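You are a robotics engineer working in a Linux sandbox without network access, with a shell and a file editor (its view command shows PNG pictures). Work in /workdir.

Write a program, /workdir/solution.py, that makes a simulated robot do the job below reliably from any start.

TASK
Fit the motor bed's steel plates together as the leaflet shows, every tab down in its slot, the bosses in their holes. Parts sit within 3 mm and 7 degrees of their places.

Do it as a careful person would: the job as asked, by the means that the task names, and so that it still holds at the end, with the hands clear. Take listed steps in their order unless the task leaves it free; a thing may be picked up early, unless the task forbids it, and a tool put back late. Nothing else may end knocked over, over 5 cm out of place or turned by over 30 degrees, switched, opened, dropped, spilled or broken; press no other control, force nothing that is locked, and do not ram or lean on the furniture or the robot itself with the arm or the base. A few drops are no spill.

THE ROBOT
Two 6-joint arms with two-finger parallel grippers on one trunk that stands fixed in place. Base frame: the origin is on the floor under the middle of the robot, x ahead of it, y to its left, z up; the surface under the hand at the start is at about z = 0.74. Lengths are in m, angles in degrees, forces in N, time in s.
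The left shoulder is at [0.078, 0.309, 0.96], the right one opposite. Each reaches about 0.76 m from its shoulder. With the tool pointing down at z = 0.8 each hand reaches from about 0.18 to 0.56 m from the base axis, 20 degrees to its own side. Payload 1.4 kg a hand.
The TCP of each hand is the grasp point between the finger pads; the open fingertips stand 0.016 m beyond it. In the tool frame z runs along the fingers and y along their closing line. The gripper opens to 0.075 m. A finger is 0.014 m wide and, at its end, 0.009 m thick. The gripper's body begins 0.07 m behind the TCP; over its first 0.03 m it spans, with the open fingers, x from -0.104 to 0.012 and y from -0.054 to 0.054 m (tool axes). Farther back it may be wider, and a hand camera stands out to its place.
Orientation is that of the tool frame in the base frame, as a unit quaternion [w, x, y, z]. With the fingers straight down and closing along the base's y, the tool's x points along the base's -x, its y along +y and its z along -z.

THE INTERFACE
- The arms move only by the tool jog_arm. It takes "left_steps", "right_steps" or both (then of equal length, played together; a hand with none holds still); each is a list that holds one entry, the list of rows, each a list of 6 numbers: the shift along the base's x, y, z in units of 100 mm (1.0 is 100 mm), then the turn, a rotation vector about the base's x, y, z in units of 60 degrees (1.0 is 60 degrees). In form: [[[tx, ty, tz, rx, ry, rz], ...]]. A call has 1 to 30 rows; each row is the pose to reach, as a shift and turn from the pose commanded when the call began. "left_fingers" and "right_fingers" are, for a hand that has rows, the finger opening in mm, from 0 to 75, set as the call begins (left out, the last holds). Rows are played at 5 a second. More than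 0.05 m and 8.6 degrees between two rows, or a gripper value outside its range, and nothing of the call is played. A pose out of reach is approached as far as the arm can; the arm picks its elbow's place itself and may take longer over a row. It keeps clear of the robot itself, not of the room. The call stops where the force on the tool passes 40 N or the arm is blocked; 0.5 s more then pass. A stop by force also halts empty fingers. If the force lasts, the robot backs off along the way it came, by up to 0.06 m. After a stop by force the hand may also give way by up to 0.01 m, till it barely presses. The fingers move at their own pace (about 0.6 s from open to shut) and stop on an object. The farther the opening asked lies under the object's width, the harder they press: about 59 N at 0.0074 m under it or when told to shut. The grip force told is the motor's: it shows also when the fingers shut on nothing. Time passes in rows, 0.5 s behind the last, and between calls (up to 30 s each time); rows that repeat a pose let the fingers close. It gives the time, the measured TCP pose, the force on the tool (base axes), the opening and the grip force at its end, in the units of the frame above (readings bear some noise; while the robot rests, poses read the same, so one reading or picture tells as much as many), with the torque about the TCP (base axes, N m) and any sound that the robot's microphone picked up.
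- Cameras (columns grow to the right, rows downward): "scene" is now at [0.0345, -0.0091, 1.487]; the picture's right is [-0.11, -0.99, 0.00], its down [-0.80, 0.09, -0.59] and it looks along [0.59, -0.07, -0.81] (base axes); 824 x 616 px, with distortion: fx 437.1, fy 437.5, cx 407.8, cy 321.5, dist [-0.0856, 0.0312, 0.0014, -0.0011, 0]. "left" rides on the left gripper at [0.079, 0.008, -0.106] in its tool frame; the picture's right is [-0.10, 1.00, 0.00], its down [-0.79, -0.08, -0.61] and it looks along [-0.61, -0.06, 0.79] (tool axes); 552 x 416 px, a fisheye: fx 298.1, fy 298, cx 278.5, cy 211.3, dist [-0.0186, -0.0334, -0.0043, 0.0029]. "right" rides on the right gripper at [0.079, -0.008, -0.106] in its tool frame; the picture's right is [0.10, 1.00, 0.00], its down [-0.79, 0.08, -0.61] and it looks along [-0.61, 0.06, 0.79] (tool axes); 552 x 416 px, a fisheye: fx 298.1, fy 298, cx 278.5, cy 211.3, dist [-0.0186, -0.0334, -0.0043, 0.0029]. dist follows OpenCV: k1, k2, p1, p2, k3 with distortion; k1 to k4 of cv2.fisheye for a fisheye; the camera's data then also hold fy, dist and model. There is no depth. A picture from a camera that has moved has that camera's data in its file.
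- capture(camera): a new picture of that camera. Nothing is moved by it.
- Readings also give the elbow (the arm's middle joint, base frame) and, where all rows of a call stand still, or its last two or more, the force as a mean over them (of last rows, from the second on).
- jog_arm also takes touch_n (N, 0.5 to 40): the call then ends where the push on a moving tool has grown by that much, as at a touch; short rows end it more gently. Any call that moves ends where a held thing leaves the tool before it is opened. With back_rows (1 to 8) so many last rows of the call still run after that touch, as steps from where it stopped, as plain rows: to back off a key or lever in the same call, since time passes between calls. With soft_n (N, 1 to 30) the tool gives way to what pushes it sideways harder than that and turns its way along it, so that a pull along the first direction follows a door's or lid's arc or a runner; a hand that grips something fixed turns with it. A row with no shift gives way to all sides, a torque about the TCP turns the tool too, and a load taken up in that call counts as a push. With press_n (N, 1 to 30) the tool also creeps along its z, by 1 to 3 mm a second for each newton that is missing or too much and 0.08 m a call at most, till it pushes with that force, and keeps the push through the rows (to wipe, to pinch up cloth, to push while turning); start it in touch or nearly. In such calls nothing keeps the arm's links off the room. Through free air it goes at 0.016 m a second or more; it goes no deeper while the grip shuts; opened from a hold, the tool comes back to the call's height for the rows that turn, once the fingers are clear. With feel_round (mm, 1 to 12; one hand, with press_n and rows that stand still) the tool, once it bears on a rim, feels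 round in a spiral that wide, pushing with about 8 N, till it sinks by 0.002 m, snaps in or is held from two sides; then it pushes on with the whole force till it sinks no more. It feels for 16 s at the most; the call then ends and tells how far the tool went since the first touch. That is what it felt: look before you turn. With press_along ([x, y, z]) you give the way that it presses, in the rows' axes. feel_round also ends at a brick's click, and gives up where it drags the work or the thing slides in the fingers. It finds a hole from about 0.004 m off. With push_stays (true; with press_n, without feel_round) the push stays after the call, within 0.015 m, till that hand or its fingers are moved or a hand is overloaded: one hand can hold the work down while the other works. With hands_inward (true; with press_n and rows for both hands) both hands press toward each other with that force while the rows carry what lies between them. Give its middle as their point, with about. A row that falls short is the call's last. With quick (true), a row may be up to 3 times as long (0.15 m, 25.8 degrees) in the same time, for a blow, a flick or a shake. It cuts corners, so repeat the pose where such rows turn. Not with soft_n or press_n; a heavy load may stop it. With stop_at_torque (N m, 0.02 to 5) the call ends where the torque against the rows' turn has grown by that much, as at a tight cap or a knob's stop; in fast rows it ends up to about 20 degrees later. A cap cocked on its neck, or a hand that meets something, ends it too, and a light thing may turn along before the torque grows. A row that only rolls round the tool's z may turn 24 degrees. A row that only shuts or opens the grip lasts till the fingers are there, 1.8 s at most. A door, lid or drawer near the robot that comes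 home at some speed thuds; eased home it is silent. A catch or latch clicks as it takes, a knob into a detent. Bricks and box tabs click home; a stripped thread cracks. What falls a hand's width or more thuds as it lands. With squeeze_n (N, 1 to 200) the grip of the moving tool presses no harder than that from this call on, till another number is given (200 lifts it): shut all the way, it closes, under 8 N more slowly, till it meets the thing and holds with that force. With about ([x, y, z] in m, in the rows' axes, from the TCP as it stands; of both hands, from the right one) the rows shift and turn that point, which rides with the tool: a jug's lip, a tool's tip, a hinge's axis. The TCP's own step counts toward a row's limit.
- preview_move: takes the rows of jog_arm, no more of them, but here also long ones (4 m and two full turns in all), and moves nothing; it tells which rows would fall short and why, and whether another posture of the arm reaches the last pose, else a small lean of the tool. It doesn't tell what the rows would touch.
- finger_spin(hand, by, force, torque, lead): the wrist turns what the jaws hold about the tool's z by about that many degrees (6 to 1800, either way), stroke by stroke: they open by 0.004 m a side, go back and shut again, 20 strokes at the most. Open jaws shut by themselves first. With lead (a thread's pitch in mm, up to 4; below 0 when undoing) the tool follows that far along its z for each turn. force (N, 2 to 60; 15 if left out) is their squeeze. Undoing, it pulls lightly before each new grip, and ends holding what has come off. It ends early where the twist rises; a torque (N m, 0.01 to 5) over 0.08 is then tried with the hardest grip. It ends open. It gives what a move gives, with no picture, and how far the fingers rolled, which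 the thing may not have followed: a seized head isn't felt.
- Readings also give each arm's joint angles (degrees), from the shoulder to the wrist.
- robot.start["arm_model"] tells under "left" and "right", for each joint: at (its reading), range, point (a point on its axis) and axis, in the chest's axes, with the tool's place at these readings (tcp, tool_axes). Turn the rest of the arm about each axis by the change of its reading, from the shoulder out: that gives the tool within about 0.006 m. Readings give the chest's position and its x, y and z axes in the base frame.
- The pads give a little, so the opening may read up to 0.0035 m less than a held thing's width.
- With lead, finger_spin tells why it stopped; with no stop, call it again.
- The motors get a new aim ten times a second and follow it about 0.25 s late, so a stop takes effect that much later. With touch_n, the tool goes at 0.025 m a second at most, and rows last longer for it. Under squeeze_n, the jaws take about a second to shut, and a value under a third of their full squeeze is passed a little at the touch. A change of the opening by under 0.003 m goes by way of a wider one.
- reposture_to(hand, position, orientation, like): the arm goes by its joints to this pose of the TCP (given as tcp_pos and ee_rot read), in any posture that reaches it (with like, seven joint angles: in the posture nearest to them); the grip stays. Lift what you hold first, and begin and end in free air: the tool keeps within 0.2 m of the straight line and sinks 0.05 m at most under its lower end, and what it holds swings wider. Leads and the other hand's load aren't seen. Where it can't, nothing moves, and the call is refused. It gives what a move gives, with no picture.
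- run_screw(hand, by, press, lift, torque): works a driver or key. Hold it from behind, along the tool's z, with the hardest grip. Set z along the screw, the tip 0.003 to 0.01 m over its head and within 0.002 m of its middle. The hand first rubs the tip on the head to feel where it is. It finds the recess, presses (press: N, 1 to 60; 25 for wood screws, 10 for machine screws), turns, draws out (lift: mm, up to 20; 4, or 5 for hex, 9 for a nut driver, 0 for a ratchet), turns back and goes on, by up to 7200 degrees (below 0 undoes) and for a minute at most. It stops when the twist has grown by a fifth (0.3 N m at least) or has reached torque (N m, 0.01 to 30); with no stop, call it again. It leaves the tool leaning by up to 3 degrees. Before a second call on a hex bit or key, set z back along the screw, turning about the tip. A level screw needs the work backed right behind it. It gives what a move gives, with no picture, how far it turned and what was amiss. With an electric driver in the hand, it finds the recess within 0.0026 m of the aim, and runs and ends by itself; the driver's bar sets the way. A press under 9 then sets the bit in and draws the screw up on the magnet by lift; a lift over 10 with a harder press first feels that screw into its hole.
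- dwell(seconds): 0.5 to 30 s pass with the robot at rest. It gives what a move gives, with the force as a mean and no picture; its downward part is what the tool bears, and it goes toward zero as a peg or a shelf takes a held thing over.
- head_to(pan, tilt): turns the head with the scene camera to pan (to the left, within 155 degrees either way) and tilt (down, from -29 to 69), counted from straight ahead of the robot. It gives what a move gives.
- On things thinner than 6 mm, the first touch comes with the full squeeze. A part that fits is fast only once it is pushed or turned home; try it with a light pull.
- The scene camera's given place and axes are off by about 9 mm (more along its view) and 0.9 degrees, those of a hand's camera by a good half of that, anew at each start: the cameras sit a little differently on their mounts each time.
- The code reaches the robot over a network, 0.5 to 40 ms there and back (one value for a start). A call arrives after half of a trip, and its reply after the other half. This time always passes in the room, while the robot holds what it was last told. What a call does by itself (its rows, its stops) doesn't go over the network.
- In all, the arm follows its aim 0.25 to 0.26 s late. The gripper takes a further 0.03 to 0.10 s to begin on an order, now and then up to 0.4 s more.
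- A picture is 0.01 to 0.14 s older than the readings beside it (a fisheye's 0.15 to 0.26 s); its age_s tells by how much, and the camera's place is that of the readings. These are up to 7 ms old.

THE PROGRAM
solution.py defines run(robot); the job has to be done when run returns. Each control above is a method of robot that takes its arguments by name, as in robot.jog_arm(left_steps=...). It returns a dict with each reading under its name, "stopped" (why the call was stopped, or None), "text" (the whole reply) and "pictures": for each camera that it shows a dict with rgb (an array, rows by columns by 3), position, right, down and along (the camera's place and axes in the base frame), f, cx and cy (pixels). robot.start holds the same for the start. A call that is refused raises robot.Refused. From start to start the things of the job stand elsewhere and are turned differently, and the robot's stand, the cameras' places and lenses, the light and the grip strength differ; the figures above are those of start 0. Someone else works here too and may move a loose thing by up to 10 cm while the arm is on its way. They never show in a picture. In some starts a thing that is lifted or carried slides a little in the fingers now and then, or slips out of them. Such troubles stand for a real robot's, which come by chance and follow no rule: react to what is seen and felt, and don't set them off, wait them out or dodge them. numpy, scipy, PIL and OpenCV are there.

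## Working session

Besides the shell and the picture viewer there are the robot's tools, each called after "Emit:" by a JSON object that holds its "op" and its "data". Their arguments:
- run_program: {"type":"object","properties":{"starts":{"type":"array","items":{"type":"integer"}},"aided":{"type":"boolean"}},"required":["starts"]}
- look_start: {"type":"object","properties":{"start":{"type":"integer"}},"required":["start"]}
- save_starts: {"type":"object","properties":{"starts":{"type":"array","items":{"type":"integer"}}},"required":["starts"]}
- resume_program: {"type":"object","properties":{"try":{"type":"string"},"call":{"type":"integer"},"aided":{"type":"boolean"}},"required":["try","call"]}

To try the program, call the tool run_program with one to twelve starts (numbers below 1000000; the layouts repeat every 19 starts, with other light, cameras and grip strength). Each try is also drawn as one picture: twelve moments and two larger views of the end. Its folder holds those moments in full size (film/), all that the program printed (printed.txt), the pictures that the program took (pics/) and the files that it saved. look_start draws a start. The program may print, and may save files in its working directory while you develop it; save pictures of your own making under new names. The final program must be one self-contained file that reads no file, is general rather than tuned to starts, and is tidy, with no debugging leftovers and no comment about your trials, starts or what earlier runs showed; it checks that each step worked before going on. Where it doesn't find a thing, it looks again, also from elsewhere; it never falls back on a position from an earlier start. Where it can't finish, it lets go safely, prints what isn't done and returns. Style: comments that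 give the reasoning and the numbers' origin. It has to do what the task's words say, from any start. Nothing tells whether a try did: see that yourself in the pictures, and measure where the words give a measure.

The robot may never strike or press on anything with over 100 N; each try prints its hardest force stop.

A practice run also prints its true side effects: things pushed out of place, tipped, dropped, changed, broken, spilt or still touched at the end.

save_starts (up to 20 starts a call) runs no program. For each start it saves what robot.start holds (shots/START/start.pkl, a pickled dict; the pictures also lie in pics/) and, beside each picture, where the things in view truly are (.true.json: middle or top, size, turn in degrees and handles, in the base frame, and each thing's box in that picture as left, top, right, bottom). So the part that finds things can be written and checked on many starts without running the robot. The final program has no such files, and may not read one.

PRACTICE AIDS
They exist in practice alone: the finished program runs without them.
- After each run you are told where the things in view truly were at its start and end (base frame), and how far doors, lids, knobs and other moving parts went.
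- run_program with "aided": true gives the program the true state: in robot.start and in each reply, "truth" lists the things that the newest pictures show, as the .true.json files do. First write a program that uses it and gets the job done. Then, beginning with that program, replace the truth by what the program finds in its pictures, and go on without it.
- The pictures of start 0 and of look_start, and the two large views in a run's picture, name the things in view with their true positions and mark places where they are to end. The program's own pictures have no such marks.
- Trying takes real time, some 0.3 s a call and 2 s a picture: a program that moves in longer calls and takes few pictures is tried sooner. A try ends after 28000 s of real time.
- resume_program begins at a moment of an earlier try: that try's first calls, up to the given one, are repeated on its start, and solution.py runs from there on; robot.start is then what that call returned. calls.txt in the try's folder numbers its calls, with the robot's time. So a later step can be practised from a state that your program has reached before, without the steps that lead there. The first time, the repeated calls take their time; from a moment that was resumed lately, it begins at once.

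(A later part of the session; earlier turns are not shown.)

```bash
cd /workdir && cat src/c_vision.py
```

```text
# --------------------------------------------------------------------------------------
# Seeing: a shape's edges are drawn into a picture and slid onto the edges found there.
# --------------------------------------------------------------------------------------

def gradients(image):
    """The squares and the product of the slopes to the right and downward, as means over the colours."""
    gx, gy = (cv2.Sobel(image, cv2.CV_32F, *d, ksize=3, scale=1 / 8) for d in ((1, 0), (0, 1)))
    return [cv2.transform(a * b, np.full((1, 3), 1 / 3)) for a, b in ((gx, gx), (gx, gy), (gy, gy))]


class View:
    """A picture, its lens, and where the camera is believed to be."""

    def __init__(self, picture):
        self.rgb = np.asarray(picture["rgb"])
        self.focal = np.array([picture["f"], picture.get("fy", picture["f"])])
        self.centre = np.array([picture["cx"], picture["cy"]])
        self.dist = np.array(picture.get("dist", np.zeros(5)))
        self.fisheye = picture.get("model") == "fisheye"
        self.told = pose(picture["position"], orthonormal(np.c_[picture["right"], picture["down"], picture["along"]]))
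        self.pose = self.told.copy()
        self.size = np.array(self.rgb.shape[1::-1])
        self.image = cv2.GaussianBlur(self.rgb.astype(np.float32), (0, 0), 0.6)
        self.image *= 130 / np.clip(np.median(self.image), 60, 200)   # so that contrasts compare between cameras
        self.usable = np.zeros(self.rgb.shape[:2], np.uint8)
        self.usable[3:-3, 3:-3] = 1
        if self.fisheye:          # the lens's circle ends about 280 px from the middle
            rows, columns = np.indices(self.usable.shape)
            self.usable[np.hypot(columns - self.centre[0], rows - self.centre[1]) > 0.92 * self.focal[0]] = 0
        self.picture = picture
        self.anchored = False     # whether the sole plate in the picture has confirmed the pose
        self.blockers = []        # parts of the robot that stood in the way
        self.contrasts = {}

    @property
    def eye(self):
        return self.pose[:3, 3]

    def project(self, points):
        return self.project_local((points - self.eye) @ self.pose[:3, :3])

    def project_local(self, local):
        k = self.dist
        if self.fisheye:
            radius = np.maximum(np.hypot(local[..., 0], local[..., 1]), 1e-9)
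            angle = np.arctan2(radius, local[..., 2])
            a2 = np.minimum(angle * angle, 1.5)
            flat = local[..., :2] * (angle * (1 + a2 * (k[0] + a2 * (k[1] + a2 * (k[2] + a2 * k[3])))) / radius)[..., None]
        else:
            depth = np.maximum(local[..., 2], 1e-3)
            x, y = local[..., 0] / depth, local[..., 1] / depth
            r2 = np.minimum(x * x + y * y, 3)
            scale = 1 + r2 * (k[0] + r2 * (k[1] + r2 * k[4]))
            flat = np.stack([x * scale + 2 * k[2] * x * y + k[3] * (r2 + 2 * x * x),
                             y * scale + 2 * k[3] * x * y + k[2] * (r2 + 2 * y * y)], -1)
        return flat * self.focal + self.centre

    def rays(self, pixels):
        """Directions, in the room's axes, in which these pixels look."""
        pixels = np.asarray(pixels, float)
        flat = (pixels - self.centre) / self.focal
        for _ in range(12):
            radius = np.maximum(np.linalg.norm(flat, axis=-1, keepdims=True), 1e-9)
            local = (np.concatenate([flat / radius * np.sin(radius), np.cos(radius)], -1) if self.fisheye
                     else np.concatenate([flat, np.ones_like(radius)], -1))
            flat = flat + (pixels - self.project_local(local)) / self.focal
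        return unit(local) @ self.pose[:3, :3].T

    def on_level(self, pixels, height):
        rays = self.rays(pixels)
        return self.eye + rays * ((height - self.eye[2]) / np.minimum(rays[..., 2:], -1e-3))

    def shows(self, pixels):
        at = np.clip(np.rint(pixels).astype(int), 0, self.size - 1)
        return self.usable[at[..., 1], at[..., 0]] > 0

    def blank(self, outline, margin):
        """Leave out what lies behind this outline (points in the camera's frame), and `margin` px around it."""
        corners = [np.rint(self.project_local(outline)).astype(np.int32)]
        cv2.fillPoly(self.usable, corners, 0)
        cv2.polylines(self.usable, corners, True, 0, 2 * margin + 1)

    def contrast(self, slack):
        """For eight directions, how clearly an edge runs that way within `slack` px of each pixel (up to 120)."""
        if slack not in self.contrasts:
            xx, xy, yy = gradients(self.image)
            maps = []
            for a in np.arange(8) * np.pi / 8:
                c, s = np.float32(np.cos(a)), np.float32(np.sin(a))
                across = c * c * xx + 2 * c * s * xy + s * s * yy
                sharp = np.maximum(across - 2 * (xx + yy - across), 0)
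                sharp /= sharp + np.float32(36)
                # In clutter everything matches a little, so take off what is usual in the neighbourhood.
                sharp = cv2.GaussianBlur(sharp, (0, 0), slack) - 0.7 * cv2.blur(sharp, (int(8 * slack) + 5,) * 2)
                maps.append(np.rint(120 * sharp * self.usable).astype(np.int8))
            self.contrasts[slack] = np.array(maps)
        return self.contrasts[slack]


class Edges:
    """The edge points of some things that one view should show, about `gap` pixels apart."""

    def __init__(self, view, things, others=(), gap=3.0):
        self.view = view
        parts = []
        for number, thing in enumerate(things):
            shape, eye = thing.shape, apply(inverse(thing.pose), view.eye)
            sight = eye - shape.points
            reach = np.linalg.norm(sight, axis=1)
            sight /= reach[:, None]
            facing = np.c_[np.sum(sight * shape.first, 1), np.sum(sight * shape.second, 1)]
            first, second = (facing > 0).T
            end_on = np.sqrt(np.maximum(1 - np.sum(sight * shape.tangents, 1) ** 2, 0))
            # The far edge of a face seen at under 7 degrees would be taken for its near edge.
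            keep = np.where(shape.sharp, facing.max(1) > 0.12, first != second) & (end_on > 0.25)
            keep &= shape.rank < shape.spacing * end_on * view.focal[0] / reach / gap
            index = np.flatnonzero(keep)
            index = index[view.shows(view.project(apply(thing.pose, shape.points[index])))]
            lifted = shape.points[index] + 0.2 * MM * (shape.first[index] + shape.second[index]) + 0.5 * MM * sight[index]
            parts.append(np.c_[apply(thing.pose, shape.points[index]), shape.tangents[index] @ thing.pose[:3, :3].T,
                               apply(thing.pose, lifted), np.full(len(index), number), index,
                               (first != second)[index], shape.edge[index] + 10000 * number])
        rows = np.vstack(parts)
        for thing in {id(t): t for t in (*things, *others, *view.blockers)}.values():
            rays, middle = rows[:, 6:9] - view.eye, thing.middle - view.eye
            close = np.flatnonzero(np.linalg.norm(cross(unit(rays), middle), axis=1) < thing.shape.radius)
            if len(close):
                back = inverse(thing.pose)
                rows = np.delete(rows, close[thing.shape.hides(apply(back, view.eye), apply(back, rows[close, 6:9]))], 0)
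        self.points, self.tangents = rows[:, :3], rows[:, 3:6]
        self.owner, self.index, self.edge = (rows[:, i].astype(int) for i in (9, 10, 12))
        self.outline = rows[:, 11] > 0

    def __len__(self):
        return len(self.points)

    def draw(self, motion):
        """Pixels and their normals after the things have made this motion."""
        points = apply(motion, self.points)
        pixels = self.view.project(points)
        along = unit(self.view.project(points + 1e-4 * self.tangents @ motion[:3, :3].T) - pixels)
        return points, pixels, np.c_[-along[:, 1], along[:, 0]]

    def look(self, pixels, normals, reach):
        """The colour steps along each normal: where they are (px) and how clear (0 to 1)."""
        steps = np.arange(-reach - 1.5, reach + 1.6, 0.5)
        along = np.c_[normals[:, 1], -normals[:, 0]]
        profile = 0
        for side in (-1.3, 0, 1.3):
            grid = ((pixels + side * along)[:, None] + steps[:, None] * normals[:, None]).astype(np.float32)
            profile = profile + cv2.remap(self.view.image, grid, None, cv2.INTER_LINEAR, borderMode=cv2.BORDER_REPLICATE) / 3
        slope = np.sqrt(np.mean((profile[:, 2:] - profile[:, :-2]) ** 2, 2))
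        before, here, after = slope[:, :-2], slope[:, 1:-1], slope[:, 2:]
        peak = (here > before) & (here >= after)
        where = steps[2:-2] + 0.25 * (before - after) / np.minimum(before - 2 * here + after, -1e-6) * peak
        return where, peak * here ** 2 / (here ** 2 + 3.5 ** 2) * (0.5 + 0.5 * here / (slope.max(1, keepdims=True) + 1e-6))


def unexplained(view, things):
    """The view without the pixels on which the edges of these things lie."""
    drawn = np.zeros_like(view.usable)
    pixels = np.rint(view.project(Edges(view, things, gap=1.5).points)).astype(int)
    drawn[pixels[:, 1], pixels[:, 0]] = 1
    for thing in things:
        if thing.shape is LEAFLET:    # its drawings look like parts
            ahead = thing.probes[(thing.probes - view.eye) @ view.pose[:3, 2] > 0.05]
            if len(ahead):
                cv2.fillConvexPoly(drawn, cv2.convexHull(np.rint(view.project(ahead)).astype(np.int32)), 1)
    view = copy.copy(view)
    view.usable, view.contrasts = view.usable * (cv2.dilate(drawn, np.ones((5, 5))) == 0), {}
    return view


class Fit:
    """Result of fitting: the motion that the things have to make, how well they then match, how sure it is."""

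    def __init__(self, motion, six, matched, covariance, sets):
        self.motion, self.six, self.covariance, self.sets = motion, six, covariance, sets
        self.each = matched
        self.count = len(matched)
        self.support = float(matched.mean()) if len(matched) else 0.0
        self.evidence = float(matched.sum())


def fit(views, things, frame, spread, others=(), reach=(4, 2.5, 1.5, 1.0), start=None, gap=3.0):
    """Move the things as one body onto the edges in the views.

    The motion is a shift and turn in `frame`, expected to be within `spread`. Each round looks a shorter
    way (`reach`, px) for an edge, and takes all edges in reach by their clearness and nearness.
    """
    back, free = inverse(frame), spread > 0
    six = np.zeros(6) if start is None else np.array(start, float)
    covariance, sets, matched = np.diag(spread ** 2), [], np.zeros(0)
    for number, width in enumerate(reach):
        if number in (0, 2):      # what is hidden changes as the things move
            base = frame @ from_six(six) @ back
            placed = [Thing(t.shape, base @ t.pose) for t in things]
            rest = [t for t in others if t not in things]
            sets = [s for s in (Edges(view, placed, rest, gap) for view in views) if len(s)]
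            base = inverse(base)
        if not sets:
            break
        found = []
        for edges in sets:
            here = frame @ from_six(six)
            points, pixels, normals = edges.draw(here @ back @ base)
            arms = points - here[:3, 3]
            pull = np.stack([np.sum((edges.view.project(points + 1e-5 * axis) - pixels) * normals, 1) / 1e-5
                             for axis in np.eye(3)], 1)
            found.append((np.c_[pull @ frame[:3, :3], cross(arms, pull) @ frame[:3, :3]],
                          *edges.look(pixels, normals, np.ceil(2 * width))))
        slopes, where, clear = (np.vstack(column) for column in zip(*found))
        step = np.zeros(6)
        for _ in range(4):
            miss = where - (slopes @ step)[:, None]
            weights = clear * np.exp(-0.5 * (miss / (0.6 * width)) ** 2)
            total = weights.sum(1)
            aim = (weights * where).sum(1) / (total + 1e-9)
            # Neighbouring points err alike, so each counts as if it were good to 1.2 px at best.
            trust = total / (total + 0.15) * np.minimum(clear.max(1) + 0.2, 1) / max(1.2, 0.8 * width) ** 2
            matrix = (slopes.T * trust @ slopes)[np.ix_(free, free)] + np.diag(spread[free] ** -2.0)
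            step[free] = np.linalg.solve(matrix, (slopes.T @ (trust * aim))[free] - six[free] / spread[free] ** 2)
        covariance[np.ix_(free, free)] = np.linalg.inv(matrix)
        matched = (clear * np.exp(-0.5 * ((where - (slopes @ step)[:, None]) / 0.8) ** 2)).max(1)
        six = np.r_[six[:3] + step[:3], rotation_vector(rotation(step[3:]) @ rotation(six[3:]))]
    return Fit(frame @ from_six(six) @ back, six, matched, covariance, sets)


def grid(step, *half_widths):
    """All offsets on a grid, with one column for each half width."""
    axes = [np.arange(-round(h / step), round(h / step) + 1) * step for h in half_widths]
    return np.stack(np.meshgrid(*axes, indexing="ij"), -1).reshape(-1, len(axes))


def scan(sets, motions, offsets, slack, keep=3, apart=8 * MM, most=160):
    """Try every motion with every offset on sets of Edges; the best few, with scores, no two nearer than `apart`."""
    sets = [edges for edges in sets if len(edges)]
    hits = []
    for motion in motions if sets else ():
        score = np.zeros(len(offsets), np.float32)
        for edges in sets:
            view, stride = edges.view, 1 + len(edges) // most
            points, _, normals = (column[::stride] for column in edges.draw(motion))
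            direction = np.rint(np.arctan2(normals[:, 1], normals[:, 0]) / (np.pi / 8)).astype(int) % 8
            local = ((points - view.eye) @ view.pose[:3, :3]).astype(np.float32)
            local = local + (offsets @ view.pose[:3, :3]).astype(np.float32)[:, None]
            at = np.clip(np.rint(view.project_local(local)).astype(int), 0, view.size - 1)
            score += view.contrast(slack)[direction, at[..., 1], at[..., 0]].sum(1) * stride
        for _ in range(keep):
            best = score.argmax()
            hits.append((float(score[best]), pose(offsets[best]) @ motion))
            score[np.linalg.norm(offsets - offsets[best], axis=1) < apart] = -np.inf
    kept = []
    for score, motion in sorted(hits, key=lambda hit: -hit[0]):
        probe = sets[0].points[::1 + len(sets[0]) // 12]
        if all(np.linalg.norm(apply(motion, probe) - apply(other, probe), axis=1).max() > apart for _, other in kept):
            kept.append((score, motion))
            if len(kept) == keep:
                break
    return kept


def best_fit(views, things, frame, spread, others, hits, **options):
    """The best of the fits that start from each of a scan's hits."""
    fits = [fit(views, things, frame, spread, others, start=to_six(inverse(frame) @ motion @ frame), **options)
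            for _, motion in hits or [(0, np.eye(4))]]
    return max(fits, key=lambda result: result.evidence)


class EdgeMap:
    """The edges of several views, drawn onto level planes over a region of the bench (its two corners).

    A level edge falls on the same cells from every view only in the plane at its true height, so it adds up there.
    """
    CELL, STEP = 1.5 * MM, 4 * MM
    FULL = 120                    # a perfectly clear edge; whole numbers add up fastest

    def __init__(self, views, region, explained=()):
        """The edges of the `explained` things are left out."""
        self.corner = np.array(region[0], float)
        self.size = 8 * np.ceil((region[1] - self.corner) / self.CELL / 8).astype(int)
        self.views, self.levels = views, {}
        self.masks = [(unexplained(view, explained) if explained else view).usable for view in views]

    def _draw(self, number):
        """For each cell, the edge's clearness times the cosine and sine of twice its direction, and the clearness."""
        cells = np.indices(self.size // 8).transpose(1, 2, 0) * 8 + 3.5
        points = np.dstack([self.corner + cells * self.CELL, np.full(cells.shape[:2], TABLE + number * self.STEP)])
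        total = np.zeros((4, *self.size), np.float32)
        for view, mask in zip(self.views, self.masks):
            sight = points - view.eye
            pixels = view.project(points)
            pixels[unit(sight) @ view.pose[:3, 2] < 0.3] = -1000
            rows, columns = np.nonzero(view.shows(pixels))
            if len(rows):
                box = np.s_[rows.min():rows.max() + 1, columns.min():columns.max() + 1]
                # Pixels to a cell, along the foreshortened way: coarse views count less.
                detail = np.minimum(view.focal[0] * self.CELL * np.abs(sight[..., 2]) / np.sum(sight ** 2, 2), 1)
                pixels, weight = (cv2.resize(a[box].astype(np.float32), None, fx=8, fy=8) for a in (pixels, detail))
                mask_here = cv2.remap(mask, pixels, None, cv2.INTER_NEAREST)
                weight *= cv2.erode(cv2.copyMakeBorder(mask_here[4:-4, 4:-4], 4, 4, 4, 4, cv2.BORDER_CONSTANT), np.ones((3, 3)))
                yy, xy, xx = gradients(cv2.remap(view.image, pixels, None, cv2.INTER_LINEAR))
                scale = weight / (xx + yy + 36)
                for plane, part in zip(total, ((yy - xx) * scale, -2 * xy * scale, (xx + yy) * scale, weight)):
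                    plane[8 * box[0].start:8 * box[0].stop, 8 * box[1].start:8 * box[1].stop] += part
        return [cv2.GaussianBlur(part / (total[3] + 0.3), (0, 0), 0.8) for part in total[:3]]

    def _level(self, number):
        """How well each cell agrees with an edge at 0, 22.5, 45 and 67.5 degrees; across these, the sign turns."""
        if number not in self.levels:
            cosine, sine, _ = self._draw(number)
            self.levels[number] = [np.rint(self.FULL * (cosine * np.cos(a) + sine * np.sin(a))).astype(np.int16)
                                   for a in np.arange(4) * np.pi / 4]
        return self.levels[number]

    def match(self, points, tangents):
        """The summed clearness of edges at these points, for each shift of them by whole cells."""
        score = np.zeros(self.size, np.int16)
        ways = np.rint(np.arctan2(tangents[:, 1], tangents[:, 0]) / (np.pi / 8)).astype(int) % 8
        cells = np.rint((points - TABLE * EZ) / [self.CELL, self.CELL, self.STEP]).astype(int)
        rows, columns = self.size.tolist()
        for (x, y, number), way in zip(cells.tolist(), ways.tolist()):
            if abs(x) < rows and abs(y) < columns:
                part = score[max(-x, 0):rows - max(x, 0), max(-y, 0):columns - max(y, 0)]
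                plane = self._level(number)[way % 4][max(x, 0):rows + min(x, 0), max(y, 0):columns + min(y, 0)]
                (np.add if way < 4 else np.subtract)(part, plane, out=part)
        return score

    def find(self, points, tangents, poses, apart=(12 * MM,) * 4):
        """Where these edges, in one of the poses about the origin, match best: (score, pose) pairs."""
        best, which = np.zeros(self.size, np.int16), np.zeros(self.size, np.int16)
        for number, start in enumerate(poses):
            score = self.match(apply(start, points), tangents @ start[:3, :3].T)
            which[score > best] = number
            np.maximum(best, score, out=best)
        return [(score / self.FULL / len(points), shift(*spot) @ poses[which[cell]])
                for score, spot, cell in self._peaks(best, apart)]

    def spots(self, keep):
        """Where edges of many directions crowd together, as on any small thing however it lies."""
        levels = [[cv2.GaussianBlur(plane, (0, 0), 5) for plane in self._draw(number)] for number in (3, 5)]
        score = np.max([total - np.hypot(cosine, sine) for cosine, sine, total in levels], 0)
        return [spot for _, spot, _ in self._peaks(score, [22 * MM] * keep)]

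    def _peaks(self, score, apart):
        """The best cells; each keeps the later ones off by its entry in `apart`."""
        for radius in apart:
            cell = np.unravel_index(score.argmax(), score.shape)
            yield float(score[cell]), self.corner + np.array(cell) * self.CELL, cell
            cv2.circle(score, (int(cell[1]), int(cell[0])), round(radius / self.CELL), -1, -1)


def top_edges(things, most):
    """Points and tangents on the edges that show from above and run more or less level."""
    rows = []
    for thing in things:
        shape, up = thing.shape, thing.pose[2, :3]
        first, second = shape.first @ up > 0.05, shape.second @ up > 0.05
        shown = np.where(shape.sharp, first | second, first != second) & (np.abs(shape.tangents @ up) < 0.75)
        shown &= ~shape.hides(shape.middle + up, shape.points + 0.3 * MM * (shape.first + shape.second + up))
        rows.append(np.c_[apply(thing.pose, shape.points), shape.tangents @ thing.pose[:3, :3].T,
                          shape.rank / shape.spacing][shown])
    rows = np.vstack(rows)
    rows = rows[np.argsort(rows[:, 6])[:most]]
    return rows[:, :3], rows[:, 3:6]


def all_turns(shape, step):
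    """Axes, `step` degrees apart, for every way that a flat part can be turned. Turned over, it looks the same."""
    flat = np.eye(3) if shape is RAIL else rotation(EX * 90 * DEG)
    turns = [rotation(np.array([np.cos(way), np.sin(way), 0]) * tilt * DEG) @ rotation(EZ * spin * DEG) @ flat
             for tilt in np.linspace(0, 90, round(90 / step) + 1)
             for way in np.linspace(0, 2 * np.pi, max(1, round(360 / step * np.sin(tilt * DEG))), endpoint=False)
             for spin in np.arange(0, 180 if shape is RAIL else 360, step)]
    return np.array([axes for axes in turns if abs(axes[2, 0]) * shape.box[1, 0] < 65 * MM])    # nothing props it higher


class EdgeVolume:
    """How well the views agree that an edge runs through each cell over a region of the bench, for 13 directions.

    It serves to find a part that has fallen and may lean any way, so it is best given views of the unexplained edges.
    """
    CELL, LAYERS, FULL = 3 * MM, 40, 50
    WAYS = unit(np.array(list(itertools.product((1, 0, -1), repeat=3))[:13], np.float32))

    def __init__(self, views, region):
        self.corner = np.r_[region[0], TABLE]
        self.size = np.r_[2 * np.ceil((region[1] - region[0]) / self.CELL / 2).astype(int), self.LAYERS]
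        floor = self.corner + self.CELL * np.dstack([*np.indices(self.size[:2]), np.zeros(self.size[:2])])
        edges = []
        for view in views:
            xx, xy, yy = gradients(view.image)
            blur = max(0.7, view.focal[0] * 2 * MM / np.linalg.norm(view.on_level(view.centre, TABLE) - view.eye))
            edges.append(cv2.GaussianBlur(np.dstack([yy - xx, -2 * xy]) * (view.usable / (xx + yy + 36))[..., None], (0, 0), blur))
        self.fine = np.zeros((len(self.WAYS), self.LAYERS, *self.size[:2]), np.int8)
        for layer in range(self.LAYERS):
            total = sum(self._agreement(view, found, floor + EZ * layer * self.CELL) for view, found in zip(views, edges))
            self.fine[:, layer] = np.clip(np.rint(total * self.FULL * 5 / max(len(views), 5) ** 0.5 / 5 ** 0.5), -127, 127).transpose(2, 0, 1)

    def _agreement(self, view, edges, points):
        """Clearness times the cosine of twice the angle between each way, as the view sees it, and the edge there."""
        sight = unit((points - view.eye) @ view.pose[:3, :3]).astype(np.float32)
        pixels = np.where(sight[..., 2:] > 0.3, view.project_local(sight), -9).astype(np.float32)
        cosine, sine = cv2.remap(edges, pixels, None, cv2.INTER_LINEAR).transpose(2, 0, 1)[..., None]
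        ways = self.WAYS @ view.pose[:3, :3].astype(np.float32)
        depth = (sight @ ways.T + ways[:, 2]) / np.maximum(1 + sight[..., 2:], 0.1)
        right, down = ways[:, 0] - sight[..., :1] * depth, ways[:, 1] - sight[..., 1:2] * depth
        return cosine * (right * right - down * down) + sine * 2 * right * down

    def _ways(self, tangents):
        return np.abs(tangents @ self.WAYS.T).argmax(-1)

    def _sweep(self, shape, points, tangents):
        """For each turn of the shape its best spot, in cells of twice the size, with its lowest point up to 66 mm high."""
        rows, columns = self.size[:2] // 2
        pooled = self.fine.reshape(len(self.WAYS), -1, 2, rows, 2, columns, 2).sum((2, 4, 6), dtype=np.int16) // 4
        # Laid out in one row, a shift of all the spots at once is a slice.
        layers = np.pad(pooled, ((0, 0), (1, 40), (0, 0), (0, 0))).reshape(len(self.WAYS), -1)
        strides, count, hits = np.array([columns, 1, rows * columns]), 12 * rows * columns, []
        for axes in all_turns(shape, np.clip(0.8 / shape.radius, 8, 15)):
            turned = points @ axes.T
            lift = EZ * (MM - turned[:, 2].min())
            score = np.zeros(count, np.int16)
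            starts = (np.rint((turned + lift) / (2 * self.CELL)).astype(int) + [0, 0, 1]) @ strides
            for way, start in zip(self._ways(tangents @ axes.T).tolist(), np.maximum(starts, 0).tolist()):
                score += layers[way, start:start + count]
            z, x, y = np.unravel_index(score.argmax(), (12, rows, columns))
            hits.append((score.max(), pose(self.corner + lift + self.CELL * (2 * np.array([x, y, z]) + [0.5, 0.5, 0]), axes)))
        return np.array([place for _, place in sorted(hits, key=lambda hit: -hit[0])])

    def _score(self, places, points, tangents):
        axes = places[..., :3, :3].swapaxes(-1, -2)
        cells = np.rint((points @ axes + places[..., None, :3, 3] - self.corner) / self.CELL).astype(int)
        inside = np.all((cells >= 0) & (cells < self.size), -1)
        x, y, z = np.moveaxis(cells * inside[..., None], -1, 0)
        return np.mean(self.fine[self._ways(tangents @ axes[:, :1]), z, x, y] * inside, -1)

    def find(self, shape, keep):
        """The poses in which the outline of a flat part matches best."""
        thickness = np.argmin(shape.box[1] - shape.box[0])
        outline = shape.sharp & (np.abs(shape.tangents[:, thickness]) < 0.5)
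        # A long edge of anything would do for the long sides, so the short ones are given as many points.
        long = np.abs(shape.tangents[:, 0]) > 0.8
        groups = [np.flatnonzero(outline & group) for group in (long, ~long)]
        chosen = np.transpose([group[np.argsort(shape.rank[group])[:64]] for group in groups]).ravel()
        points, tangents = shape.points[chosen] - shape.middle, shape.tangents[chosen]
        places = self._sweep(shape, points[:64], tangents[:64])[:300]
        for size in np.repeat([5, 3, 2, 1], 5) * MM:      # climb: each takes the best of twelve steps, or stays
            steps = np.vstack([np.zeros(6), np.eye(6), -np.eye(6)]) * np.repeat([size, 1.5 * size / shape.radius], 3)
            tried = places[:, None] @ np.array([from_six(step) for step in steps])
            scores = self._score(tried, points, tangents)
            places = tried[np.arange(len(places)), scores.argmax(1)]
        kept = []
        for place in places[np.argsort(-scores.max(1))] @ pose(-shape.middle):
            if len(kept) < keep and all(np.abs(shape.distance(apply(inverse(other) @ place, shape.probes))).max() > 6 * MM for other in kept):
                kept.append(place)
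        return kept
```

```bash
cd /workdir && cat src/g_survey.py src/gg_search.py
```

```text
# --------------------------------------------------------------------------------------
# Finding the parts.
# --------------------------------------------------------------------------------------

def standing(shape, x, y):
    """A plate in the groove at y of a stand, its lowest point on the 8 mm board."""
    return Thing(shape, shift(x * MM, y * MM, 8 * MM - shape.box[0, 2]))


STANDS = {SHORT_STAND: [standing(END_RIB, 0, y) for y in both_ways(78)] + [standing(MIDDLE_RIB, 0, y) for y in both_ways(26)],
          LONG_STAND: [standing(LONG_RIB, 0, y) for y in (0, -55)] + [standing(EYE, x, 55) for x in both_ways(50)]}
FLAT = spreads((6, 6, 0), (0, 0, 3))
CONVINCING = 0.55                 # true fits find 0.6 to 0.9 of their edges, false ones about 0.3


def placed(things, place):
    return [Thing(thing.shape, place @ thing.pose) for thing in things]


def clearest(views, point, count):
    """The views that show this point largest."""
    seeing = [view for view in views if (point - view.eye) @ view.pose[:3, 2] > 0 and view.shows(view.project(point))]
    return sorted(seeing, key=lambda view: np.linalg.norm(point - view.eye) / view.focal[0])[:count]


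def refit(views, thing, others, spread, frame, motions=None, offsets=None):
    """Fit a thing near where it is believed to be, and move it there. Motions and offsets widen the search."""
    gap, hits = 2 if thing.shape in (BOSS, EYE) else 3, [(0, np.eye(4))]
    if offsets is not None:
        hits += scan([Edges(view, [thing], others, gap) for view in views], motions or [np.eye(4)], offsets, 1.5, apart=3 * MM)
    result = best_fit(views, [thing], frame, spread, others, hits, reach=(6, 4, 2.5, 1.5, 1, 1), gap=gap)
    thing.pose = result.motion @ thing.pose
    return result


def find_fixture(edge_map, things, yaws, known):
    """The pose at which these things, which stand level on the bench, match best, and the fit there."""
    poses = [shift(z=TABLE) @ turn(EZ, yaw) for yaw in yaws]
    fits = []
    for _, place in edge_map.find(*top_edges(things, 110), poses):
        result = fit(clearest(edge_map.views, place[:3, 3], 5), placed(things, place), place, FLAT, known,
                     reach=(6, 4, 4, 2.5, 1.5, 1), gap=5)
        fits.append((result.motion @ place, result))
    return max(fits, key=lambda entry: entry[1].support * min(entry[1].count, 300))


def find_leaflet(view, sole):
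    """It stands somewhere behind the work and leans back by 30 degrees."""
    foot = pose(sole.pose[:3, 3] + [0.37, 0, -8 * MM])
    leaflet = Thing(LEAFLET, foot @ turn(EY, -60))
    turns = [about(foot[:3, 3], turn(EZ, yaw)) for yaw in range(-16, 17, 2)]
    starts = scan([Edges(view, [leaflet])], turns, grid(4 * MM, 0.12, 0.2, 0), 2.0)
    leaflet.pose = best_fit([view], [leaflet], foot, spreads((100, 100, 2), (0, 2, 10)), (), starts).motion @ leaflet.pose
    return leaflet


def resting(shape, roll, pitch, base, yaws):
    """Poses over the origin with the shape tilted so (degrees), and its lowest point `base` mm above the bench."""
    tilt = turn(EY, pitch) @ turn(EX, roll)
    return [shift(z=TABLE + base * MM - apply(tilt, shape.points)[:, 2].min()) @ turn(EZ, yaw) @ tilt for yaw in yaws]


def lined_up(view, thing, others):
    """The view, shifted by the few millimetres that its camera may be off, so that it shows a small thing where it is."""
    result = fit([view], [thing], pose(thing.middle, view.pose[:3, :3]), spreads((2, 2, 0), 0), others, reach=(3.5, 2, 1), gap=2)
    view = copy.copy(view)
    view.pose = inverse(result.motion) @ view.pose
    return view


def settle(views, thing, others):
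    """Fit a roughly placed part; how well it then matches (0 if it sinks into another thing or floats)."""
    def fit_to(views, reach):
        result = fit(views, [thing], pose(thing.middle, None if thing.shape is BOSS else thing.pose[:3, :3]), spread, others,
                     reach=reach, gap=gap)
        thing.pose = result.motion @ thing.pose
        return result
    spread, gap = {RAIL: (spreads(5, (10, 4, 3)), 4), BOSS: (spreads(3, (2, 2, 8)), 2)}.get(thing.shape, (spreads(5, (8, 6, 4)), 3))
    views = clearest(views, thing.middle, 5)
    result = fit_to(views, (5, 3.5, 2.5, 1.5, 1))
    if thing.shape is BOSS and len(views) > 1 and result.support > 0.3:
        result = fit_to([lined_up(view, thing, others) for view in views], (2.5, 1.5, 1))
    if result.count < 40 or thing.overlaps(others) or abs(Obstacles(others).clearance([thing])) > 3 * MM:
        return 0.0
    if thing.shape is BOSS:
        return result.support
    # A seam in the bench would do for the long edges, so the short ones have to match as well.
    long = np.abs(np.vstack([edges.tangents for edges in result.sets]) @ thing.pose[:3, 0]) > 0.8
    return min(result.each[group].sum() / (group.sum() + 4) for group in (long, ~long))


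def distinct(found):
    """Of (match, thing) pairs, the best that leave each other room."""
    kept = []
    for match, thing in sorted(found, key=lambda entry: -entry[0]):
        if match > 0 and not thing.overlaps([t for _, t in kept]):
            kept.append((match, thing))
    return kept


# How a rail or a plate may come to lie, the likeliest first: roll, pitch and the height of its lowest point. The sole
# plate is 8 mm high, the block and the rest about 13, the stands 26 and the ribs in their places 64.
RAIL_LIES = [(0, 0, 8), (0, 0, 0), (0, 0, 13), (25, 0, 1), (0, 8, 0), (0, 0, 66), (0, 0, 26), (0, 16, 2), (0, 24, 4), (0, 32, 4),
             (50, 0, 2), (90, 0, 2)]
PLATE_LIES = ([(90, 0, base) for base in (0, 8, 26, 64)] + [(0, 0, 8)]
              + [(roll, 0, base) for roll in (70, 110, 50, 130, 30, 15, 155, 180) for base in (4, 20)]
              + [(roll, pitch, 3) for pitch in (12, 24, 38) for roll in (90, 65, 115, 0)])


def find_flat_part(views, shape, known, region):
    """The likeliest rail or plate that is not among the known things, and how well it matches."""
    edge_map, best = EdgeMap(views, region, known), (0.0, None)
    for lie in RAIL_LIES if shape is RAIL else PLATE_LIES:
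        poses = resting(shape, *lie, range(0, 360, 4 if shape is RAIL else 6))
        edges = top_edges([Thing(shape, poses[0])], 70)
        # A row of holes also matches one hole further on, and a long edge of anything matches all along itself.
        for _, motion in edge_map.find(*edges, [place @ inverse(poses[0]) for place in poses], [15 * MM] * 2 + [0.07] * 6):
            thing = Thing(shape, motion @ poses[0])
            best = max(best, (settle(views, thing, known), thing), key=lambda entry: entry[0])
            if best[0] > 0.62:
                return best
    return best


def surfaces(spot, things):
    """Heights over the bench of what a small thing near this spot may rest on."""
    columns = spot + grid(8 * MM, 8 * MM, 8 * MM)
    levels = np.arange(0.5, 80) * MM
    points = np.c_[np.repeat(columns, len(levels), 0), np.tile(TABLE + levels, len(columns))]
    inside = np.any([thing.shape.distance(apply(inverse(thing.pose), points)) < 0 for thing in things], 0)
    tops = (inside.reshape(len(columns), -1) * (levels + 0.5 * MM)).max(1)
    heights, votes = np.unique(np.round(tops / (4 * MM)) * 4 * MM, return_counts=True)
    return heights[np.argsort(-votes)[:2]]


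def boss_at(views, spot, known, reach=13 * MM, tries=3):
    """The likeliest boss near a spot, and how well it matches.

    It rests on its spigot, on its side, on the rims of both (which stand 4.8 mm out and 6.5 mm apart) or on its head.
    """
    views, offsets = clearest(views, np.r_[spot, TABLE + 12 * MM], 4), grid(1.5 * MM, reach, reach, 0)
    near = [thing for thing in known if np.linalg.norm(thing.middle[:2] - spot) < thing.shape.radius + 0.12]
    best = (0.0, None)
    for tilt, yaws in ((0, [0]), (90, range(0, 360, 20)), (np.arctan2(6.5, 4.8) / DEG, range(0, 360, 20)), (180, [0])):
        hits = []
        for height in surfaces(spot, known):
            for place in resting(BOSS, 0, tilt, height / MM, yaws):
                boss = Thing(BOSS, shift(*spot) @ place)
                sets = [Edges(view, [boss], near, 2) for view in views]
                hits += [(score, motion @ boss.pose) for score, motion in scan(sets, [np.eye(4)], offsets, 1.0, 2, 3 * MM)]
        for _, place in sorted(hits, key=lambda hit: -hit[0])[:tries]:
            boss = Thing(BOSS, place)
            # A boss on its head looks much like one on its spigot, and is far less likely.
            best = max(best, (settle(views, boss, known) - 0.06 * (tilt == 180), boss), key=lambda entry: entry[0])
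        if best[0] > 0.7:
            break
    return best


def find_bosses(views, known, count, region):
    found = []
    for spot in EdgeMap(views, region, known).spots(count + 9):
        sure = [thing for match, thing in found if match > 0.62]
        if len(sure) < count and all(np.linalg.norm(thing.middle[:2] - spot) > 25 * MM for thing in sure):
            found = distinct(found + [boss_at(views, spot, known)])
    # The glare on a lying boss draws the first fits aside, so the doubtful ones get many more.
    if sum(match > 0.62 for match, _ in found) < count:
        found += [boss_at(views, thing.middle[:2], known, 9 * MM, 12) for match, thing in found[:count + 1] if match <= 0.62]
    return distinct(found)


def find_parts(views, shape, known, count, region):
    """Up to so many parts of one shape, as (match, thing) pairs."""
    if shape is BOSS:
        return find_bosses(views, known, count, region)[:count]
    found = []
    for _ in range(count):
        found = distinct(found + [find_flat_part(views, shape, known + [thing for _, thing in found], region)])
    return found


def survey(bench):
    """Find everything on the bench, and learn on the way where the hands truly go."""
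    bench.park(*bench.arms.values())
    views = [bench.find_sole()]
    for arm in bench.arms.values():
        views += bench.calibrate(arm)
    leaflet = find_leaflet(views[0], bench.sole)
    bench.wall = leaflet.pose[0, 3] + 0.04
    known = [bench.sole, leaflet]
    for shape, turns in ((SHORT_STAND, 180), (LONG_STAND, 360), (REST, 180), (BLOCK, 180)):
        things = [Thing(shape, np.eye(4))] + STANDS.get(shape, [])
        place, result = find_fixture(EdgeMap(views, bench.region, known), things, range(0, turns, 3), known)
        known += placed(things, place)
        trace(shape.name, place[:3, 3], result.support)  #DEV
    for thing in known:
        if thing.shape in PLATES:     # they lean in their grooves
            result = refit(clearest(views, thing.middle, 5), thing, known, spreads((4, 1, 0.3), (5, 0.2, 0.7)), thing.pose)
            trace(thing.shape.name, result.six * UNITS, result.support)  #DEV
    for shape, count in ((RAIL, 2), (BOSS, 4)):
        found = find_parts(views, shape, known, count, bench.region)
        trace(*[(t.shape.name, t.middle.round(3), round(m, 2)) for m, t in found])  #DEV
        found += [(0, Thing(shape, bench.sole.pose)) for _ in range(count - len(found))]
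        known += [thing for match, thing in found if match >= CONVINCING]
        bench.missing += [thing for match, thing in found if match < CONVINCING]
    bench.loose = [thing for thing in known if thing.shape in PARTS]
    bench.fixtures += [thing for thing in known[1:] if thing.shape not in PARTS]
    bench.floor = TABLE


# --------------------------------------------------------------------------------------
# Looking again, when a part has slipped or something has been moved.
# --------------------------------------------------------------------------------------

def level_frame(thing):
    return pose(thing.middle) @ turn(EZ, heading(thing.pose[:3, 0]))


def lying(thing):
    return thing.shape is BOSS and abs(thing.pose[2, 2]) < 0.7


def find_near(bench, views, thing, search, turns=(0,)):
    """Fit a part within `search` of where it is believed to be; the fit, and the part stays put if it is poor."""
    before, frame = thing.pose, level_frame(thing)
    spread = spreads((4, 4, 0.8), (1, 1, 8 * lying(thing)) if thing.shape is BOSS else (4, 0.7, 3))
    offsets = grid(max(1.2 * MM, search / 14), search, search, 0)
    if bench.holder(thing):       # in the other hand it rests on nothing
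        spread, offsets = spreads(4, 2), offsets @ views[0].pose[:3, :3].T
    elif len(turns) > 1:
        spread = np.maximum(spread, spreads((search / MM, search / MM, 0), (0, 0, max(turns))))
    result = refit(views, thing, bench.things, spread, frame, [about(thing.middle, turn(EZ, a)) for a in turns], offsets)
    trace('near', thing.shape.name, result.six * UNITS, result.support, result.count)  #DEV
    result.good = result.support > 0.42 and result.count >= 25
    if not result.good:
        thing.pose = before
    return result


def look_around(bench, spots):
    """Pictures of the spots from two sides with each free hand, and one from the head."""
    views = []
    bench.park(*bench.arms.values())
    try:
        bench.floor = TALLEST
        for arm in bench.arms.values():
            for spot in spots if arm.held is None else ():
                way = spot - SHOULDER[arm.hand][:2]
                for swing in (-35, 35) if np.linalg.norm(way) < 0.8 else ():
                    steep = np.interp(np.linalg.norm(way), (0.35, 0.65), (-5, -35))
                    views += bench.look_at(arm, np.r_[spot, TABLE], heading(way) + swing, steep)
            bench.park(arm)
    finally:
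        bench.floor = TABLE
    return views + [bench.look("scene")]


def around_spot(bench, spot, reach):
    return np.clip([spot - reach, spot + reach], *bench.region)


def review(bench, views):
    """Go over all that these views should show. What has moved is followed, or noted as missing."""
    for base in [bench.sole] + [thing for thing in bench.fixtures if thing.shape is not LEAFLET]:
        group = [base] + (bench.fitted if base is bench.sole else
                          [thing for thing in bench.loose if base.shape in STANDS and base.nearest(thing.probes, 4 * MM) < 3 * MM])
        frame, others = pose([*base.pose[:2, 3], TABLE]), [thing for thing in bench.things if thing not in group]
        result = fit(clearest(views, base.middle, 4), group, frame, FLAT, others, gap=5)
        motion = result.motion
        if result.count >= 80 and result.support < 0.42:
            edge_map = EdgeMap(views, around_spot(bench, frame[:2, 3], 0.3), others)
            place, result = find_fixture(edge_map, placed(group, inverse(frame)), range(-45, 46, 3), others)
            motion = place @ inverse(frame)
        if base in bench.missing and result.support >= 0.42:
            bench.missing.remove(base)
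        trace('review', base.shape.name, to_six(inverse(frame) @ motion @ frame) * UNITS, result.support, result.count)  #DEV
        for thing in group if result.count >= 80 and result.support >= 0.42 else ():
            thing.pose = motion @ thing.pose
            thing.home = None if thing.home is None else motion @ thing.home
    for thing in [thing for thing in bench.loose + bench.fitted if not bench.holder(thing)]:
        near = [view for view in clearest(views, thing.middle, 3) if np.linalg.norm(thing.middle - view.eye) < 0.42]
        if sum(len(Edges(view, [thing], bench.things)) for view in near) >= 90:
            before = thing.pose
            if not find_near(bench, near, thing, 4 * MM).good:
                lose(bench, thing)
            elif thing in bench.fitted:
                thing.pose = before


def lose(bench, thing):
    trace('LOSE', thing.shape.name, thing.middle)  #DEV
    for things in (bench.loose, bench.fitted, bench.missing):
        if thing in things:
            things.remove(thing)
    thing.home = None
    bench.missing.append(thing)


def find_missing(bench, views, regions, enough=CONVINCING):
    """First where each missing part would most likely have fallen, then anywhere in the regions."""
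    def known(thing, place):
        thing.pose = place
        bench.missing.remove(thing)
        bench.loose.append(thing)
        trace('FOUND', thing.shape.name, thing.middle, thing.pose[2, :3])  #DEV
        show('found', clearest(views, thing.middle, 2), [thing], bench.things)  #DEV
    for thing in list(bench.missing):
        for guess in thing.likely + free_grooves(bench, thing):
            trial = Thing(thing.shape, guess)
            result = find_near(bench, clearest(views, trial.middle, 3), trial, 14 * MM)
            if result.good and result.support > CONVINCING and not trial.overlaps(bench.things):
                known(thing, trial.pose)
                break
    for region, shape in itertools.product(regions, PARTS):
        wanted = [thing for thing in bench.missing if thing.shape is shape]
        for thing, (match, found) in zip(wanted, find_parts(views, shape, bench.things, len(wanted), region) if wanted else ()):
            trace('candidate', shape.name, found.middle, found.pose[2, :3], match)  #DEV
            if match > enough:
                known(thing, found.pose)
            elif match > 0.4:     # worth a closer look
                thing.pose = found.pose


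def search(bench):
    """Look for the missing parts: from where the hands are, then closely, then all over the bench.

    In the end a fair match will do, since the hand looks again from close by before it grips.
    """
    near = [arm for arm in bench.arms.values() if np.linalg.norm(arm.tool[:3, 3] - bench.missing[0].middle) < 0.2]
    find_missing(bench, [bench.look(arm.hand) for arm in near], [])
    everywhere = [bench.sole.pose[:2, 3] + [x, y] for y in both_ways(0.13, 0.42) for x in (-0.04, 0.2)]
    views = []
    for wide, enough in ((False, CONVINCING), (True, CONVINCING), (False, 0.46)):
        if bench.missing:
            spot = bench.missing[0].middle[:2]
            views += look_around(bench, everywhere if wide else [spot])
            review(bench, views)
            find_missing(bench, views, [bench.region if wide else around_spot(bench, spot, 0.26)], enough)
    if bench.missing:
        raise Trouble(f"a {bench.missing[0].shape.name} is nowhere to be seen")
```

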